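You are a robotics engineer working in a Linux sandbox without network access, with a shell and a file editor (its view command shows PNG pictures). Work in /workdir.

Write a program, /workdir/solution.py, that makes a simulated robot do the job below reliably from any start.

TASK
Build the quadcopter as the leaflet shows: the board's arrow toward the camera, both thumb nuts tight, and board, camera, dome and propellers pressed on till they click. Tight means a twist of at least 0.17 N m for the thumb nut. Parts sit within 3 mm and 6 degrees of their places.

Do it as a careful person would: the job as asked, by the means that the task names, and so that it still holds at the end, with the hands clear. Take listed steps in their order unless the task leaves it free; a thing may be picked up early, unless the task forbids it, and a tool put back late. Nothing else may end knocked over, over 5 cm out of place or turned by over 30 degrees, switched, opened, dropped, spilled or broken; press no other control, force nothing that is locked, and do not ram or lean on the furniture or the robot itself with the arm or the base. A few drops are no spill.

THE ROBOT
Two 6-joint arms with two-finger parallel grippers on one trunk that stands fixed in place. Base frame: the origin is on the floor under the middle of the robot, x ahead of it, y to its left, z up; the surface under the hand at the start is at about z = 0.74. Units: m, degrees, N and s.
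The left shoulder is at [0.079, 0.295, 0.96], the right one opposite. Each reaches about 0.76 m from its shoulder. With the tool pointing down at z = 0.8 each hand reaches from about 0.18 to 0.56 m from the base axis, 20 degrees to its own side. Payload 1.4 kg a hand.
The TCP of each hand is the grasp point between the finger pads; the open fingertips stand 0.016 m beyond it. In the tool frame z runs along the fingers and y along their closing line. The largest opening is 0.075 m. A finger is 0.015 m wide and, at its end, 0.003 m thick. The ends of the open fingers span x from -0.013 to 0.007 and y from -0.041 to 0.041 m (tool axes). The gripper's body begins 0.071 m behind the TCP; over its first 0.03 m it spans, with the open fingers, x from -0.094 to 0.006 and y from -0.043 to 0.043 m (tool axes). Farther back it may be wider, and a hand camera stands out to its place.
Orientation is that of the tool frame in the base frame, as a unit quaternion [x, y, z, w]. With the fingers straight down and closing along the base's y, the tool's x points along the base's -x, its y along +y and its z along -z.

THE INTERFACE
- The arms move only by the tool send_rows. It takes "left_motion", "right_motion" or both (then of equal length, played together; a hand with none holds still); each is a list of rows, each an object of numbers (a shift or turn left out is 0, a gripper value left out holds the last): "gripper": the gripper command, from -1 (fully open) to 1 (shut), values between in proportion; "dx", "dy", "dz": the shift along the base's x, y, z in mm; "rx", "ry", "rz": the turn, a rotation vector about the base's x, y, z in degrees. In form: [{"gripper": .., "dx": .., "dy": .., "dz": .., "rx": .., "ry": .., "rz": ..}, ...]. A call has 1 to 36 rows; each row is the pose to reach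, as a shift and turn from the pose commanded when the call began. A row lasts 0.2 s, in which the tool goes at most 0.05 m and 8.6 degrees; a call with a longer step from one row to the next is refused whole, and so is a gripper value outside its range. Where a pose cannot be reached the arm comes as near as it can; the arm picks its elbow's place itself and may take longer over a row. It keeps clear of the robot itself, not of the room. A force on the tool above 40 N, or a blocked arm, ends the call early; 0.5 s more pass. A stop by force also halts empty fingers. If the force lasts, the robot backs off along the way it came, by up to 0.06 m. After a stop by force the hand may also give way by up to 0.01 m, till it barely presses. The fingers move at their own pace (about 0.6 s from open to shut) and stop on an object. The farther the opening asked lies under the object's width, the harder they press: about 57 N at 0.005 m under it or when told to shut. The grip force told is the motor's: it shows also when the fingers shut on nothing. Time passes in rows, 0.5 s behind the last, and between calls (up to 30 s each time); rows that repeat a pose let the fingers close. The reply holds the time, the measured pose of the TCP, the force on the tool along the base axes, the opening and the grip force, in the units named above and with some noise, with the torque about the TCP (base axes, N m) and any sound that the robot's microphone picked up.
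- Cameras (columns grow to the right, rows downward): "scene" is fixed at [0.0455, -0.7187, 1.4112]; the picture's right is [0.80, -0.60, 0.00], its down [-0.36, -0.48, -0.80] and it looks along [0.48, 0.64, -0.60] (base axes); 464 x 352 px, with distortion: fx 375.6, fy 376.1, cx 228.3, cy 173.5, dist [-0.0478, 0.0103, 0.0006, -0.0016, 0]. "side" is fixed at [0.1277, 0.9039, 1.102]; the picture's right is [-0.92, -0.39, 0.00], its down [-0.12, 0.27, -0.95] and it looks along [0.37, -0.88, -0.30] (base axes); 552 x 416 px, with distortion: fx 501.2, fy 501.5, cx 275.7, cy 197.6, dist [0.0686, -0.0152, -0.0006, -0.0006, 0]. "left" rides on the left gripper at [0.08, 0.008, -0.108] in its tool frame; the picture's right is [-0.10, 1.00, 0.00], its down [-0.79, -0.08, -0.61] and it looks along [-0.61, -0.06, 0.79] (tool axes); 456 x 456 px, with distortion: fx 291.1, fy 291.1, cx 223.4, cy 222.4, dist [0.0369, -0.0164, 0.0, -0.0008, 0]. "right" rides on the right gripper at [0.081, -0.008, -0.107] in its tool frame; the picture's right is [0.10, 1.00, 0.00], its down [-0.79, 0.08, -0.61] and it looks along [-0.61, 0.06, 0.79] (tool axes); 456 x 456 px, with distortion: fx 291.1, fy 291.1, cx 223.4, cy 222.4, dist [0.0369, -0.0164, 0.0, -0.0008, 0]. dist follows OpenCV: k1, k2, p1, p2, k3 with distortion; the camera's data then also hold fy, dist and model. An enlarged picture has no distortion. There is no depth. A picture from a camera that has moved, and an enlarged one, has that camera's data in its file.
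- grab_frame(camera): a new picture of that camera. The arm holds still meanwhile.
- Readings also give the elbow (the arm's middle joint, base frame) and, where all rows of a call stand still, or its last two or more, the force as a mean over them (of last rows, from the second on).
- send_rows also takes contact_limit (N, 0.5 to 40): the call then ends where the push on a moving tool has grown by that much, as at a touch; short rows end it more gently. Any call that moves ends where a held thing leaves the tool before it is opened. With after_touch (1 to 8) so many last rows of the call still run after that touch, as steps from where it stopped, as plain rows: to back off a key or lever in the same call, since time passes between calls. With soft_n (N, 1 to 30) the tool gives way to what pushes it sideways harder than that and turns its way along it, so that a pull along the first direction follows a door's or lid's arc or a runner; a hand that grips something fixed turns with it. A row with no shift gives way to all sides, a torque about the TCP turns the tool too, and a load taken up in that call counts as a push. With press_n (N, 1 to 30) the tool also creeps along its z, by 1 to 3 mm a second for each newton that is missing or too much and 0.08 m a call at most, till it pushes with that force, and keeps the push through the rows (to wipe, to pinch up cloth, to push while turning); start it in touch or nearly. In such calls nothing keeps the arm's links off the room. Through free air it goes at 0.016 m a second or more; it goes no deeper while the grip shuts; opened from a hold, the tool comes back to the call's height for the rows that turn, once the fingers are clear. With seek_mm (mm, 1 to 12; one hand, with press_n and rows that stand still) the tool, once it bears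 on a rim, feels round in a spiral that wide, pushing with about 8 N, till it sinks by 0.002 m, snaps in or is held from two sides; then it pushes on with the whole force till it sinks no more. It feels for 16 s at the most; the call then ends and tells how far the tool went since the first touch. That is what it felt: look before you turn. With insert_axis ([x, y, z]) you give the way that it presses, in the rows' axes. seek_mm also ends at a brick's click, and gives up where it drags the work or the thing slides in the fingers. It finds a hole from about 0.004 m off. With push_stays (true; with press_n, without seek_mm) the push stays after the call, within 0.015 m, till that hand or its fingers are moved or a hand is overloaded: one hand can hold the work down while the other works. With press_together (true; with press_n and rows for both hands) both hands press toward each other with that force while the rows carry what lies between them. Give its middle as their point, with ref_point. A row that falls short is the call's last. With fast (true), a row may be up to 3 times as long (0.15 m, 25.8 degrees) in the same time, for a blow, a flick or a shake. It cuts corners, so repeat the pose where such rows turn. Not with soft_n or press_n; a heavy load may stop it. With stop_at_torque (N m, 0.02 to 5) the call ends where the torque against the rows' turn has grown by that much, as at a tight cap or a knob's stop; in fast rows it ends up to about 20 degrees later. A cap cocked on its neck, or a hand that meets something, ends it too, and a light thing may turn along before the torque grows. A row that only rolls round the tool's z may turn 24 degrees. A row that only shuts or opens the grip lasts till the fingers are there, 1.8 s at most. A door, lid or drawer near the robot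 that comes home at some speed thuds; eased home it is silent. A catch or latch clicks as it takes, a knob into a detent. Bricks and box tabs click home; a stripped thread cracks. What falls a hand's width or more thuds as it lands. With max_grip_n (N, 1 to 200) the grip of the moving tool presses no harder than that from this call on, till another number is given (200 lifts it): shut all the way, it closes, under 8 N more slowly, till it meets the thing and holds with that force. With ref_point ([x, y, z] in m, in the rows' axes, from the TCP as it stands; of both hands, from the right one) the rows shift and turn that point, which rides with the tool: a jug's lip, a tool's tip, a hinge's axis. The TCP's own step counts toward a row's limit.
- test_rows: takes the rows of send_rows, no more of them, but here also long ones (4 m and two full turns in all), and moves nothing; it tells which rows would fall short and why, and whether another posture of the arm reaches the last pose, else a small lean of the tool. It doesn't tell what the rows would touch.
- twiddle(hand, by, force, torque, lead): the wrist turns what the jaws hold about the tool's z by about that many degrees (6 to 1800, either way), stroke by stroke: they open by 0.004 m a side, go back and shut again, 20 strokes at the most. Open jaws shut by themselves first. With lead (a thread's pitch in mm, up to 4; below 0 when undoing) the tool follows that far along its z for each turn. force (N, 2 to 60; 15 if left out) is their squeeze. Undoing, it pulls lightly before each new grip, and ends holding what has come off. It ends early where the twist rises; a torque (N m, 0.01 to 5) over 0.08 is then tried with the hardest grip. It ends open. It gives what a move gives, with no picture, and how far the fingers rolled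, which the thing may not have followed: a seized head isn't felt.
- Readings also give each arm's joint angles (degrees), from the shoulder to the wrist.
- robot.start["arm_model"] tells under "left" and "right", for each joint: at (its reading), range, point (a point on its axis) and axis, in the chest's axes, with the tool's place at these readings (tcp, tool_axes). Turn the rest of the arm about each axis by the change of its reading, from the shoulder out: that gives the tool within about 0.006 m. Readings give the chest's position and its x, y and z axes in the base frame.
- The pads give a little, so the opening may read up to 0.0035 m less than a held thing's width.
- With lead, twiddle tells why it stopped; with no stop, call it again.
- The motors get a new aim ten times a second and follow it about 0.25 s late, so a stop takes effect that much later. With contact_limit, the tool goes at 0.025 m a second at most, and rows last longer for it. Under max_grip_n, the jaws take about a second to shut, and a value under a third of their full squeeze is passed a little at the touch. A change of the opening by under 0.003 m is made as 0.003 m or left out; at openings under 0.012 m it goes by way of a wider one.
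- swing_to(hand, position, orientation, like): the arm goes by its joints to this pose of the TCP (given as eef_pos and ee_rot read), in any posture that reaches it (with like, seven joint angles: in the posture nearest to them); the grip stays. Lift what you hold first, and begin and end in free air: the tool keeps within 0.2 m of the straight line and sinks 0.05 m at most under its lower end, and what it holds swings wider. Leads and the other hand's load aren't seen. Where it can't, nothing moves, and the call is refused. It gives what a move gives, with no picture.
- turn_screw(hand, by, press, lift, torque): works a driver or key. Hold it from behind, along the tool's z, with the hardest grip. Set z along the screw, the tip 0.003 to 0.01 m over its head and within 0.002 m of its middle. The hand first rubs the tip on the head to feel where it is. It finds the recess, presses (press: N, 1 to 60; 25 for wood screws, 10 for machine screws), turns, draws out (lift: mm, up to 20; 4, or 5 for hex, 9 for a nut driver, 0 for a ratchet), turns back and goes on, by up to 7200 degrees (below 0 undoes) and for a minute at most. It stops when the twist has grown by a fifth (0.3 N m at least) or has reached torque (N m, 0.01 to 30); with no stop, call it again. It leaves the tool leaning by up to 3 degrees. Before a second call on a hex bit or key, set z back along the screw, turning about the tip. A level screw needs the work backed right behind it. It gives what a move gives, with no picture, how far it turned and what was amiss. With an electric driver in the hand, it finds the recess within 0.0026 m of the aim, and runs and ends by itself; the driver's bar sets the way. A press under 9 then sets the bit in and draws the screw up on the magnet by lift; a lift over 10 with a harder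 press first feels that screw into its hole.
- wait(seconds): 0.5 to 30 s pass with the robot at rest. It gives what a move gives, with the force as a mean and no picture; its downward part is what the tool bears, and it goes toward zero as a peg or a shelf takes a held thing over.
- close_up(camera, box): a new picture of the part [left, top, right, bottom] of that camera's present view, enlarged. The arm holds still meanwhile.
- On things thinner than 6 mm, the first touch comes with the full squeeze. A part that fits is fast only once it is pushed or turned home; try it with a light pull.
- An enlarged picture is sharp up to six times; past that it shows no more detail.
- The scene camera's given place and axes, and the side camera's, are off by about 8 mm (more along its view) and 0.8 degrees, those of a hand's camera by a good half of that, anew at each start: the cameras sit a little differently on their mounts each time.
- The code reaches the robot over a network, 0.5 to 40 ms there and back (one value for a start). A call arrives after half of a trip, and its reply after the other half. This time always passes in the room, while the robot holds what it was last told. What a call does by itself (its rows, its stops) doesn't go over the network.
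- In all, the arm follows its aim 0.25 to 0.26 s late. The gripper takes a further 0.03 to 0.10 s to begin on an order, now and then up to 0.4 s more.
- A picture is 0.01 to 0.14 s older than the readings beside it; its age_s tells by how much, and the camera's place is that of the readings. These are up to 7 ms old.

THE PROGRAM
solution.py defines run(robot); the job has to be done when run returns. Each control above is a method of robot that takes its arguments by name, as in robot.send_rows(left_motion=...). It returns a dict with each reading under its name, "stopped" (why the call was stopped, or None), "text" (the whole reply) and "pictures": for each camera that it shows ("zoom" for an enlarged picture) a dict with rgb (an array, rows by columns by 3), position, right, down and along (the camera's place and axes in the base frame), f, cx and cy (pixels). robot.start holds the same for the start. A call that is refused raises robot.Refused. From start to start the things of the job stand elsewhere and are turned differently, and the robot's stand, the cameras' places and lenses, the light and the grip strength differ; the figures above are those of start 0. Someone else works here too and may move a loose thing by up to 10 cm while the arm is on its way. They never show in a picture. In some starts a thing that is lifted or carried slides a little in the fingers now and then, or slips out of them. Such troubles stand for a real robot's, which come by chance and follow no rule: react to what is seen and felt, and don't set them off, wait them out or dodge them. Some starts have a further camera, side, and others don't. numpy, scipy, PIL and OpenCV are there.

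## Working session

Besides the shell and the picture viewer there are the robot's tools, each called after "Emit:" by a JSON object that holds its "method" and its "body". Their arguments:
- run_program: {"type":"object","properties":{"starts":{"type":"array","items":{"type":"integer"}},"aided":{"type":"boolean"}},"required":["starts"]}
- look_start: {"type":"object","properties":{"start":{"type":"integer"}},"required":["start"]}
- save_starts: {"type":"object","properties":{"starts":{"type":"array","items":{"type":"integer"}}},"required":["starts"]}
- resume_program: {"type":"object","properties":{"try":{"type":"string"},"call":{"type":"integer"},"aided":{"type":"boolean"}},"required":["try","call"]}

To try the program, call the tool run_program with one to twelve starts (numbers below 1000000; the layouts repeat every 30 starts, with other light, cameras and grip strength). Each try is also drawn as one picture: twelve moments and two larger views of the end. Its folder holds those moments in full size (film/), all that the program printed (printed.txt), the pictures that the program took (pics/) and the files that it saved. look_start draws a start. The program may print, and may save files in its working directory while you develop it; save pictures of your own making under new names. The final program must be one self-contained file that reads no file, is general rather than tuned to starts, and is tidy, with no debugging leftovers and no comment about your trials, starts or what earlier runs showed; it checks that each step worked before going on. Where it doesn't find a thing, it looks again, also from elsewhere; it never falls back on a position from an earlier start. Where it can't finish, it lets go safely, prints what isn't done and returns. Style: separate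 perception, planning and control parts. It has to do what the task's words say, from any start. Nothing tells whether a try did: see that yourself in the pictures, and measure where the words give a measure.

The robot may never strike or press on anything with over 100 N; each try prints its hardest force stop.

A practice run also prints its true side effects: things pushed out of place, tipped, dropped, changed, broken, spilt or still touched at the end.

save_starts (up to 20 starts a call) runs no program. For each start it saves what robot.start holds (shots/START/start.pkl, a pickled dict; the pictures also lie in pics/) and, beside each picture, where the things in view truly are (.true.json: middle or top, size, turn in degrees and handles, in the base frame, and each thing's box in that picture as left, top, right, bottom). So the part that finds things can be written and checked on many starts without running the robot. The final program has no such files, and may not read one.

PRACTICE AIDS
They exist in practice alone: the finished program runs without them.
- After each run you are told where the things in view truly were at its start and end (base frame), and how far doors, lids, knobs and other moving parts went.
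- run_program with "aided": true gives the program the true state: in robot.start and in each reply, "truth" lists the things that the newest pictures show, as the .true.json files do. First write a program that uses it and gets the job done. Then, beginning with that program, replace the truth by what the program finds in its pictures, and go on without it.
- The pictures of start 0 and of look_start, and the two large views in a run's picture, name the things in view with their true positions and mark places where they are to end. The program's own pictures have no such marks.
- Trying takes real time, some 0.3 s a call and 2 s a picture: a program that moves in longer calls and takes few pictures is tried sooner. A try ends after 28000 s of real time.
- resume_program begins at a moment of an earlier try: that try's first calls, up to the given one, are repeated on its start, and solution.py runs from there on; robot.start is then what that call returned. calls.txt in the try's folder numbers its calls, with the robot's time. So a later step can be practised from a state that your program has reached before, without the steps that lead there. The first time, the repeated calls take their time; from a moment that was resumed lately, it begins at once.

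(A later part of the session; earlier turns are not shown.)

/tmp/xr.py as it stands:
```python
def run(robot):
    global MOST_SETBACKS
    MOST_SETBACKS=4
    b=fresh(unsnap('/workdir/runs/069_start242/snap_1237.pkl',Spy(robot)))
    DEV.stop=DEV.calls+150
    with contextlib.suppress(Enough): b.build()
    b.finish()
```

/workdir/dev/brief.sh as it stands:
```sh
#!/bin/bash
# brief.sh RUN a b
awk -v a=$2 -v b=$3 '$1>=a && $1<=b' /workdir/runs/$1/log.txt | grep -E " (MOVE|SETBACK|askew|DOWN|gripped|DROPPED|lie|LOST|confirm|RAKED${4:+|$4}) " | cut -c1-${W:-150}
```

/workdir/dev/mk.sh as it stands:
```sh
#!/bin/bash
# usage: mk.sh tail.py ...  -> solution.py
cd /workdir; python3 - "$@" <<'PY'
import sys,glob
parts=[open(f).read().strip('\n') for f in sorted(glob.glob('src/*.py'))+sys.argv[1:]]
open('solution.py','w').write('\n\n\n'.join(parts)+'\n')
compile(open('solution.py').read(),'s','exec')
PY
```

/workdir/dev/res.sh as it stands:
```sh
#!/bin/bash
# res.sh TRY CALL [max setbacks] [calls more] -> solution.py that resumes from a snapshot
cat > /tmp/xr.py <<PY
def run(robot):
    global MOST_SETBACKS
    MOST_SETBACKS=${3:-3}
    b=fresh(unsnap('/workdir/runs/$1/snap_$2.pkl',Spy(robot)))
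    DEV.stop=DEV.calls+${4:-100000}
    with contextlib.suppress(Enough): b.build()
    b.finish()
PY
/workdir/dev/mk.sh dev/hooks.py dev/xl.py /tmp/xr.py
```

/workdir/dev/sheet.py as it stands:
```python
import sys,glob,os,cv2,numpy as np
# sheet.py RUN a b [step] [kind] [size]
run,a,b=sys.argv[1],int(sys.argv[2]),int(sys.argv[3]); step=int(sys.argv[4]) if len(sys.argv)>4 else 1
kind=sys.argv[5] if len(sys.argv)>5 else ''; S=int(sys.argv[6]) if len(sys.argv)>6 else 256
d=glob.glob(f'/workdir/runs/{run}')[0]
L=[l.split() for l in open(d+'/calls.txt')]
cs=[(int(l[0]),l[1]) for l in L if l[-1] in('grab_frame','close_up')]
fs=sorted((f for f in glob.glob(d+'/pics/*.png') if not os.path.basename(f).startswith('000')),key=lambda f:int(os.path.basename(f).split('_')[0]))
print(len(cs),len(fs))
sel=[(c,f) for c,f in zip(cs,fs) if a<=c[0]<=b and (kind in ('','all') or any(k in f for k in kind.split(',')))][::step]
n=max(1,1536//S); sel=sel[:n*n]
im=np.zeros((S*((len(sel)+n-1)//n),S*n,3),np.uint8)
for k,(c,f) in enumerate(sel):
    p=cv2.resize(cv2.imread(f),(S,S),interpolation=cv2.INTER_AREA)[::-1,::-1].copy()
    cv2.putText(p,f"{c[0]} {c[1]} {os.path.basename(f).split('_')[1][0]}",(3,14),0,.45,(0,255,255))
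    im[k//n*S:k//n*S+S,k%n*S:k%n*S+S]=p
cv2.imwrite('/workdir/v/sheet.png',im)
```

Emit:
{"method": "resume_program", "body": {"try": "069_start242", "call": 1237}}

```text
start 242: the program ran to its end; ended at 1463 s after 98 calls; force stops 0; side effects: none; picture: runs/071_start242/film.png
truly, at the start (base frame, m): quadcopter hub middle [0.361, 0.173, 0.773], turned -72.0 degrees; motor arm middle [0.359, -0.213, 0.765], turned 0.0 degrees; rotor guard middle [0.585, -0.192, 0.754], turned -90.0 degrees; motor arm middle [0.357, 0.314, 0.765], turned 17.0 degrees; rotor guard middle [0.605, 0.209, 0.754], turned 61.0 degrees; motor arm middle [0.52, 0.059, 0.765], turned 134.0 degrees; rotor guard middle [0.596, 0.359, 0.754], turned 101.0 degrees; motor arm middle [0.323, -0.337, 0.765], turned -21.0 degrees; rotor guard middle [0.718, -0.258, 0.754], turned -157.0 degrees; top plate middle [0.499, -0.079, 0.748], turned -21.0 degrees; flight battery middle [0.642, -0.072, 0.755], turned -178.0 degrees; kit propeller middle [0.459, -0.339, 0.748], turned 20.0 degrees; kit propeller middle [0.414, 0.38, 0.748], turned 4.0 degrees; kit propeller middle [0.439, 0.431, 0.748], turned 0.0 degrees; kit propeller middle [0.55, -0.318, 0.748], turned 82.0 degrees; control board middle [0.304, 0.427, 0.745], turned -86.0 degrees
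truly, at the end (base frame, m): quadcopter hub middle [0.365, 0.038, 0.773], turned -90.0 degrees; motor arm middle [0.305, -0.022, 0.766], turned -135.0 degrees; rotor guard middle [0.456, -0.054, 0.778], turned -45.0 degrees; motor arm middle [0.306, 0.099, 0.766], turned 133.0 degrees; rotor guard middle [0.458, 0.128, 0.778], turned 43.0 degrees; motor arm middle [0.424, -0.022, 0.766], turned -46.0 degrees; rotor guard middle [0.273, -0.053, 0.778], turned -135.0 degrees; motor arm middle [0.426, 0.098, 0.766], turned 44.0 degrees; rotor guard middle [0.275, 0.131, 0.778], turned 133.0 degrees; top plate middle [0.364, 0.038, 0.772], turned -90.0 degrees; flight battery middle [0.578, -0.089, 0.755], turned 161.0 degrees; kit propeller middle [0.282, -0.045, 0.791], turned 44.0 degrees; kit propeller middle [0.283, 0.123, 0.791], turned -46.0 degrees; kit propeller middle [0.345, 0.332, 0.749], turned 133.0 degrees; kit propeller middle [0.447, -0.046, 0.791], turned -45.0 degrees; control board middle [0.365, 0.038, 0.756], turned -90.0 degrees
Setback: no way is found to go on with the orange prop.
Setback: no way is found to go on with the orange prop.
Setback: no way is found to go on with the orange prop.
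Setback: no way is found to go on with the orange prop.
Not done: the orange prop.
Not done: the teal battery.
Not done: the white dome.
```

```bash
cd /workdir; W=140 dev/brief.sh 071_start242 0 99999 held | grep -E "orange|SETBACK|DOWN" | head -30; python3 dev/sheet.py 071_start242 1237 1275 1 all 300
```

```text
1237 0s MOVE orange prop left 36.41 tilt 130.00 [43.41 44.96] [31. 36.] 90.00 aside
1240 1258s lie orange prop 179.57 0.73 0.23 [(0.23, 0.73, 180), (0.23, 0.73, 180), (0.06, 0.56, 0), (0.06, 0.56, 0), (-0.07, 0.4, 90), (-0.1
1242 1259s lie orange prop 179.05 0.64 0.14 [(0.15, 0.65, 179), (0.14, 0.64, 179), (-0.0, 0.49, 1), (-0.02, 0.48, 1), (-0.12, 0.26, 91), (-0
1244 1261s gripped orange prop 14.00 15.00
1246 1262s held orange prop 0.79 35.40 [-1.23 -0.08 -0.73 -0.21 -0.39  0.57] free 0.82 [-2.73 -0.14 -0.83 -0.35 -0.69  0.98]
1250 1268s held orange prop 0.84 32.60 [-1.15 -0.15 -0.7  -0.27 -0.73  0.63] free 0.85 [-2.32  0.17 -0.78 -0.75 -0.86  2.26]
1252 1269s held orange prop 0.83 34.40 [-1.26 -0.02 -0.7  -0.28 -0.66 -0.25] free 0.84 [-2.08  0.01 -0.78 -0.41 -0.85 -0.4 ]
1253 1270s DOWN 0.94
1256 1272s LOST orange prop
1259 1276s askew orange prop 0.69 198.20 [34.11 33.84 75.7 ] 144.91 1.28
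1289 1305s MOVE orange prop right 3.53 tilt 0.00 [ 45.93 -33.81] [27.93 -4.53] 46.11 seat
1299 1314s gripped orange prop 13.80 15.00
1301 1315s held orange prop 0.78 159.00 [ 0.81 -0.09  0.24 -0.67 -0.67 -0.17] free 0.78 [ 0.48 -0.19  0.65 -1.17 -0.42 -0.19]
1305 1319s held orange prop 0.71 154.00 [ 0.75 -0.05  0.36 -0.57 -0.57 -0.07] free 0.73 [ 0.3  -0.21  1.02 -1.46 -0.49 -0.15]
1306 1319s held orange prop 0.72 152.00 [ 0.7  -0.06  0.39 -0.53 -0.52 -0.06] free 0.73 [ 0.36 -0.19  0.92 -1.15 -0.5  -0.14]
1309 1320s held orange prop 0.73 152.00 [ 0.68 -0.09  0.42 -0.6  -0.58 -0.1 ] free 0.73 [ 0.31 -0.23  1.   -1.31 -0.54 -0.17]
1311 1322s held orange prop 0.73 149.80 [ 0.63 -0.07  0.47 -0.5  -0.5  -0.04] free 0.73 [ 0.23 -0.26  1.12 -1.35 -0.48 -0.16]
1313 1323s held orange prop 0.73 151.40 [ 0.71 -0.06  0.42 -0.42 -0.55 -0.08] free 0.74 [ 0.32 -0.2   1.02 -0.87 -0.59 -0.19]
1319 1331s SETBACK no way is found to go on with the orange prop
1327 1369s askew orange prop 0.69 224.00 [34.16 33.67 75.71] 145.05 1.38
1327 1369s SETBACK no way is found to go on with the orange prop
1330 1400s confirm orange prop 0.27 270.00 (0.68 1.00) 0.26
1331 1400s askew orange prop 0.70 221.20 [34.12 33.66 75.75] 145.00 1.72
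1331 1400s SETBACK no way is found to go on with the orange prop
1334 1432s askew orange prop 0.70 222.00 [34.12 33.69 75.74] 145.00 1.67
1334 1432s SETBACK no way is found to go on with the orange prop
502 44Traceback (most recent call last):
  File "/workdir/dev/sheet.py", line 17, in <module>
    cv2.imwrite('/workdir/v/sheet.png',im)
    ~~~~~~~~~~~^^^^^^^^^^^^^^^^^^^^^^^^^^^
cv2.error: OpenCV(4.12.0) /io/opencv/modules/imgcodecs/src/loadsave.cpp:1146: error: (-215:Assertion failed) !_img.empty() in function 'imwrite'
```

View /workdir/v/sheet.png

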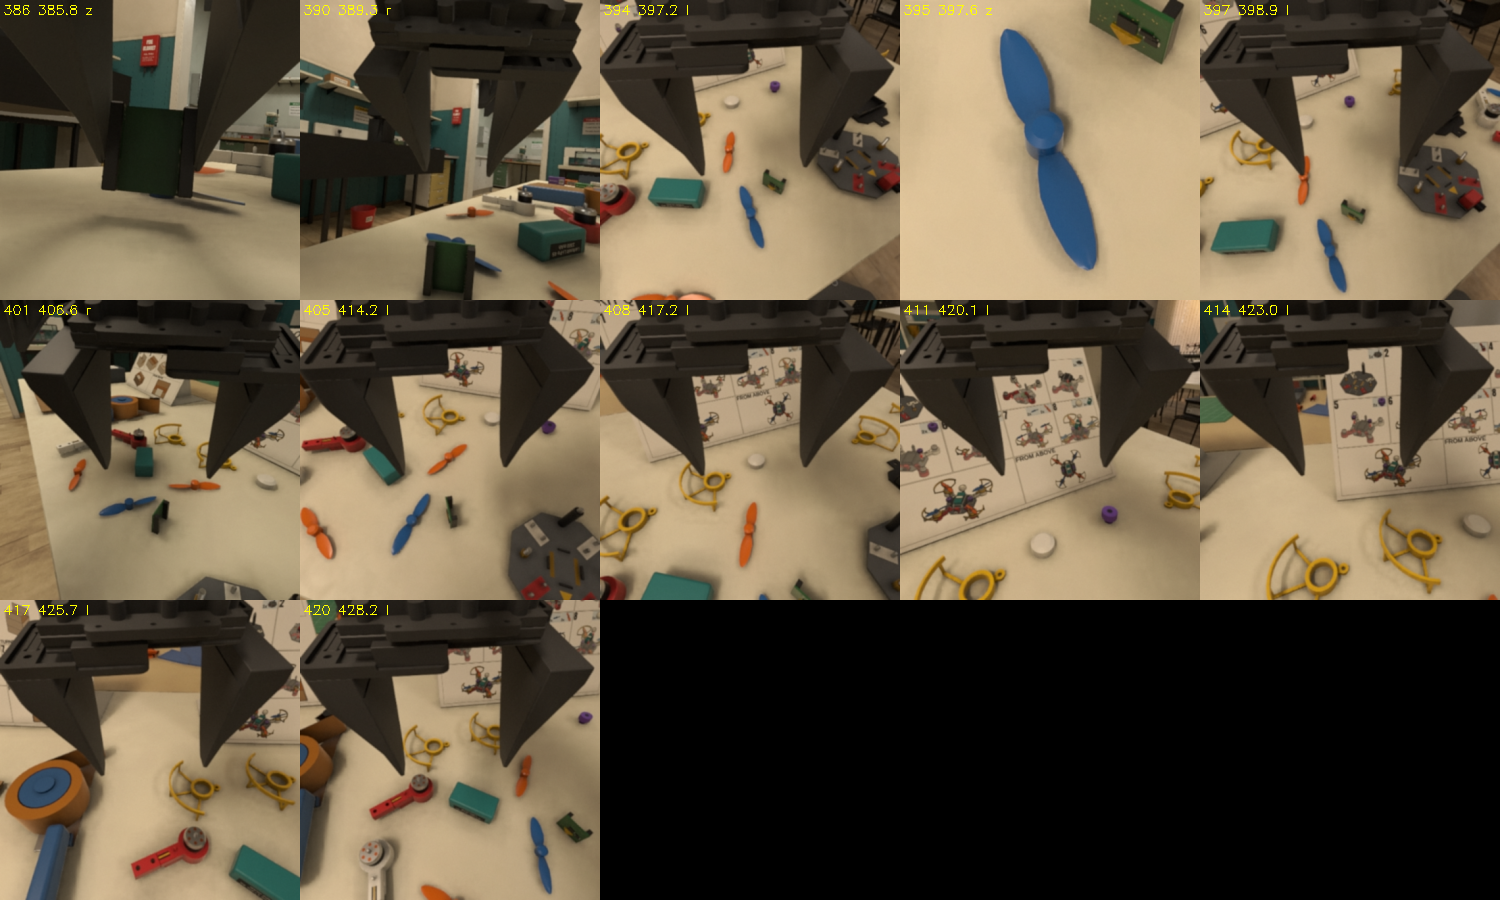

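```bash
cd /workdir; python3 - <<'E'
import glob,os,cv2,numpy as np
fs=sorted(glob.glob('runs/071_start242/pics/*.png'),key=lambda f:int(os.path.basename(f).split('_')[0]))
fs=[f for f in fs if not os.path.basename(f).startswith('000')][2:10]
ims=[cv2.resize(cv2.imread(f),(380,380))[::-1,::-1] for f in fs]
cv2.imwrite('v/a.png',np.vstack([np.hstack(ims[:4]),np.hstack(ims[4:])]))
E
```

```text
(no output)
```

View /workdir/v/a.png

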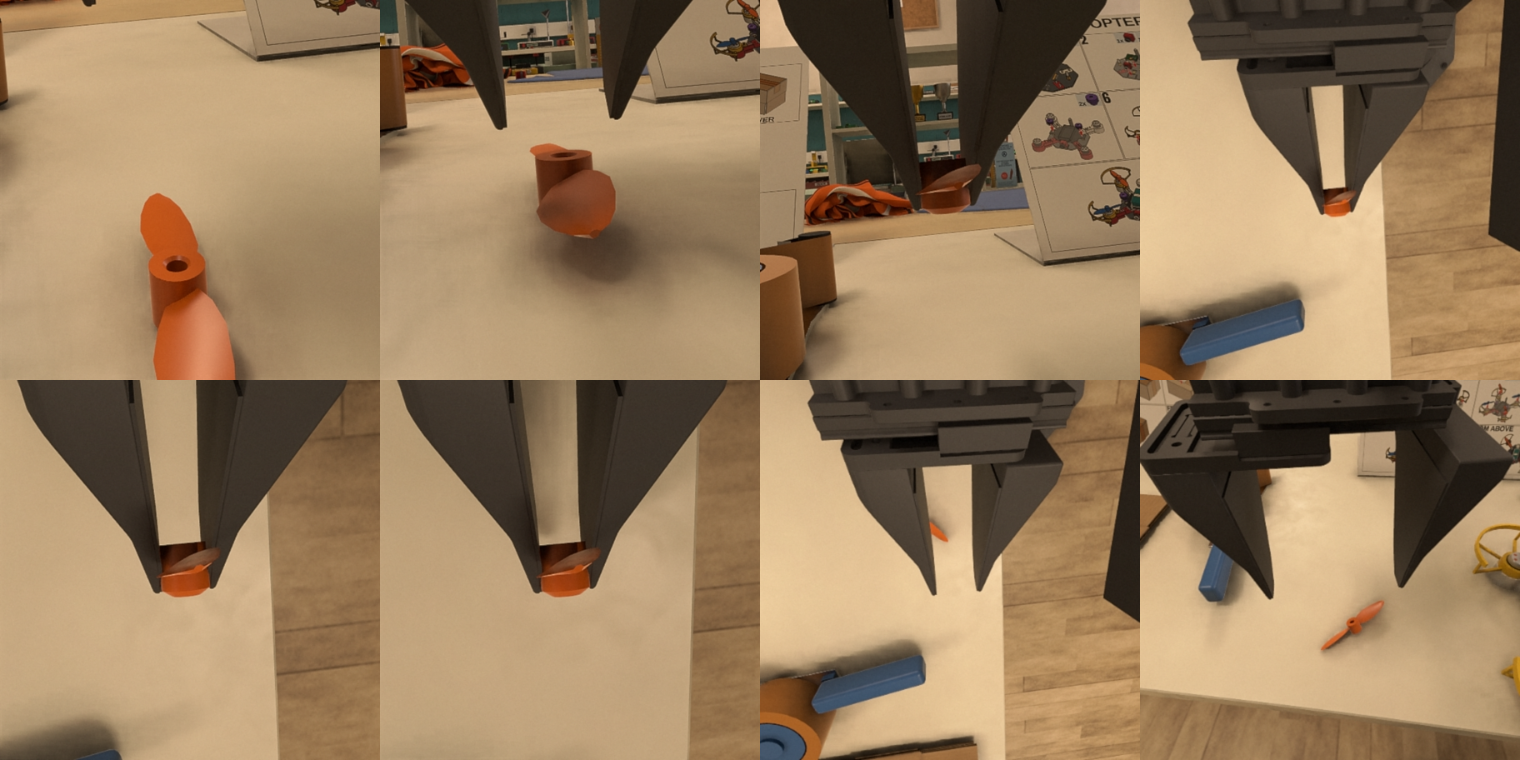

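```bash
cd /workdir; dev/res.sh 069_start241 1376 6 300
```

```text
(no output)
```

Emit:
{"method": "resume_program", "body": {"try": "069_start241", "call": 1376}}

```text
start 241: the program ran to its end; ended at 1568 s after 143 calls; force stops 0; side effects: none; picture: runs/072_start241/film.png
truly, at the start (base frame, m): quadcopter hub middle [0.455, -0.007, 0.773], turned -76.0 degrees; motor arm middle [0.413, -0.27, 0.765], turned -89.0 degrees; rotor guard middle [0.568, -0.235, 0.754], turned -81.0 degrees; motor arm middle [0.277, 0.347, 0.765], turned -48.0 degrees; rotor guard middle [0.522, 0.197, 0.754], turned 154.0 degrees; motor arm middle [0.399, 0.174, 0.765], turned 110.0 degrees; rotor guard middle [0.576, 0.336, 0.754], turned 97.0 degrees; motor arm middle [0.343, -0.421, 0.765], turned 6.0 degrees; rotor guard middle [0.597, -0.371, 0.754], turned -84.0 degrees; top plate middle [0.44, -0.15, 0.748], turned 0.0 degrees; flight battery middle [0.605, -0.102, 0.755], turned -87.0 degrees; kit propeller middle [0.312, -0.329, 0.748], turned -23.0 degrees; kit propeller middle [0.399, 0.308, 0.748], turned 9.0 degrees; kit propeller middle [0.416, 0.381, 0.748], turned 6.0 degrees; kit propeller middle [0.311, -0.216, 0.748], turned 124.0 degrees; control board middle [0.314, 0.063, 0.745], turned 84.0 degrees
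truly, at the end (base frame, m): quadcopter hub middle [0.407, -0.002, 0.773], turned -96.0 degrees; motor arm middle [0.342, -0.056, 0.766], turned -140.0 degrees; rotor guard middle [0.49, -0.102, 0.778], turned -50.0 degrees; motor arm middle [0.353, 0.063, 0.766], turned 129.0 degrees; rotor guard middle [0.325, 0.098, 0.778], turned 129.0 degrees; motor arm middle [0.473, 0.052, 0.766], turned 39.0 degrees; rotor guard middle [0.507, 0.08, 0.778], turned 39.0 degrees; motor arm middle [0.461, -0.067, 0.766], turned -51.0 degrees; rotor guard middle [0.308, -0.085, 0.778], turned -140.0 degrees; top plate middle [0.407, -0.003, 0.772], turned 84.0 degrees; flight battery middle [0.408, -0.003, 0.783], turned -96.0 degrees; kit propeller middle [0.316, -0.077, 0.791], turned 39.0 degrees; kit propeller middle [0.332, 0.089, 0.791], turned -50.0 degrees; kit propeller middle [0.498, 0.072, 0.791], turned -141.0 degrees; kit propeller middle [0.482, -0.093, 0.791], turned -50.0 degrees; control board middle [0.407, -0.002, 0.756], turned -95.0 degrees
```

```bash
cd /workdir; W=140 dev/brief.sh 072_start241 0 99999 | grep -v " lie " | head -30; python3 dev/final.py /workdir/solution.py; cp solution.py /tmp/solution_073.py; rm -rf /tmp/src_073; cp -r src /tmp/src_073; cat /tmp/end68.py; cat dev/ends.py
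```

```text
1376 0s MOVE white dome right 8.43 tilt 48.00 [60.55  0.49] [ 37. -18.] 0.00 aside
1385 1423s gripped white dome 32.50 34.10
1394 1431s DOWN -0.04
1397 1433s MOVE teal battery right 10.84 tilt 65.78 [60.96 -6.56] [58.81 -6.65] -118.17 aside
1412 1478s askew teal battery 0.83 179.00 [58.91 -7.17 75.88] 90.26 0.27
1412 1478s RAKED teal battery loose [61.09 -6.61] -150.22 [58.91 -7.17] -125.64 [58.81 -6.65] -118.17
1412 1478s MOVE teal battery right 20.29 tilt 90.00 [58.91 -7.17] [ 51. -28.] -90.00 aside
1420 1486s gripped teal battery 29.70 30.00
1429 1493s DOWN -0.18
1433 1496s LOST teal battery
1436 1498s askew teal battery 0.86 239.00 [ 50.58 -28.04  75.79] 90.13 -1.39
1436 1498s MOVE teal battery right 14.23 tilt 90.00 [ 50.58 -28.04] [ 45. -30.] 120.00 aside
1443 1504s gripped teal battery 29.40 30.00
1451 1510s DOWN -0.57
1455 1513s MOVE teal battery right 0.21 tilt 0.00 [ 44.52 -29.37] [39.88  0.63] 84.41 seat
1462 1519s gripped teal battery 36.70 36.70
1486 1534s MOVE white dome right 0.83 tilt 0.00 [ 37.11 -17.76] [45.63  0.06] -95.59 seat
1494 1541s gripped white dome 31.80 34.10
2740 lines
unused ['run']
undefined []
import numpy as np
D={
269:([366,-3,-94],[[302,-58],[311,62],[431,53],[421,-67]],[[450,-101],[464,82],[268,-87],[282,95]],[[277,-79],[290,87],[456,74],[443,-92]]),
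270:([371,-5,-94],[[307,-60],[316,60],[436,51],[427,-69]],[[457,-102],[470,80],[273,-89],[287,94]],[[282,-81],[294,85],[461,73],[449,-93]]),
271:([395,-3,-93],[[331,-59],[337,60],[457,55],[451,-66]],[[480,-99],[307,93],[490,85],[298,-89]],[[307,-81],[315,84],[481,77],[473,-90]]),
272:([365,39,-92],[[303,-19],[307,101],[427,97],[423,-23]],[[454,-55],[460,127],[271,-50],[276,133]],[[279,-42],[284,125],[451,119],[446,-46]]),
273:([370,-6,-98],[[302,-57],[319,62],[438,45],[422,-73]],[[449,-109],[473,73],[291,97],[267,-84]],[[276,-77],[299,87],[464,65],[441,-99]]),
274:([369,0,-91],[[309,-59],[310,61],[431,59],[429,-60]],[[277,-90],[463,90],[279,94],[461,-92]],[[285,-82],[287,85],[454,82],[452,-83]]),
275:([363,26,-94],[[299,-30],[307,90],[427,81],[419,-38]],[[449,-71],[278,123],[461,109],[265,-59]],[[274,-52],[286,115],[452,102],[441,-63]]),
276:([363,-39,-93],[[300,-95],[306,25],[426,18],[420,-101]],[[450,-134],[461,47],[276,58],[266,-125]],[[275,-117],[284,49],[451,39],[442,-126]]),
277:([383,-45,-94],[[319,-101],[327,19],[448,11],[439,-109]],[[469,-142],[297,53],[482,39],[285,-131]],[[295,-123],[305,44],[472,32],[460,-133]]),
278:([372,21,-91],[[312,82],[311,-38],[431,-39],[433,80]],[[465,111],[281,113],[463,-71],[279,-70]],[[456,103],[289,105],[288,-61],[454,-62]]),
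279:([374,39,-92],[[312,-18],[316,102],[437,98],[431,-23]],[[461,-56],[285,134],[469,128],[279,-49]],[[288,-41],[294,126],[460,120],[453,-48]]),
280:([362,3,-94],[[298,-52],[307,68],[427,59],[418,-61]],[[447,-94],[277,101],[462,87],[264,-81]],[[273,-73],[285,92],[452,80],[439,-85]])}
u=lambda a:np.array([np.cos(np.radians(a)),np.sin(np.radians(a))])
for s,(h,A,G,P) in D.items():
    out=[]
    for k in (45,135,225,315):
        y=h[2]+k; n=np.array([-u(y)[1],u(y)[0]]); near=lambda L:min(L,key=lambda p:np.hypot(*(np.array(p[:2])-h[:2]-100*u(y))))
        a,g,p=near(A),near(G),near(P); t=lambda q:(np.array(q[:2])-h[:2])@n
        out.append(f'a{t(a):+.1f} p{t(p):+.1f} g{t(g):+.1f}')
    print(s,' | '.join(out))
"""ends.py RUN: a sheet of the last plain hand-camera picture of each try"""
import cv2,glob,sys,os,numpy as np
d=sorted(glob.glob(f'/workdir/runs/{sys.argv[1]}_*')); ims=[]
for x in d:
    fs=sorted((f for f in glob.glob(x+'/pics/*.png') if f.endswith(('left.png','right.png'))),key=lambda f:int(os.path.basename(f).split('_')[0]))
    im=cv2.imread(fs[-1])[:400].copy(); cv2.putText(im,x[-3:],(4,20),0,.7,(0,0,255),2); ims.append(im)
while len(ims)%4: ims.append(0*ims[0])
cv2.imwrite('/workdir/v/ends.png',np.vstack([np.hstack(ims[k:k+4]) for k in range(0,len(ims),4)]))
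```

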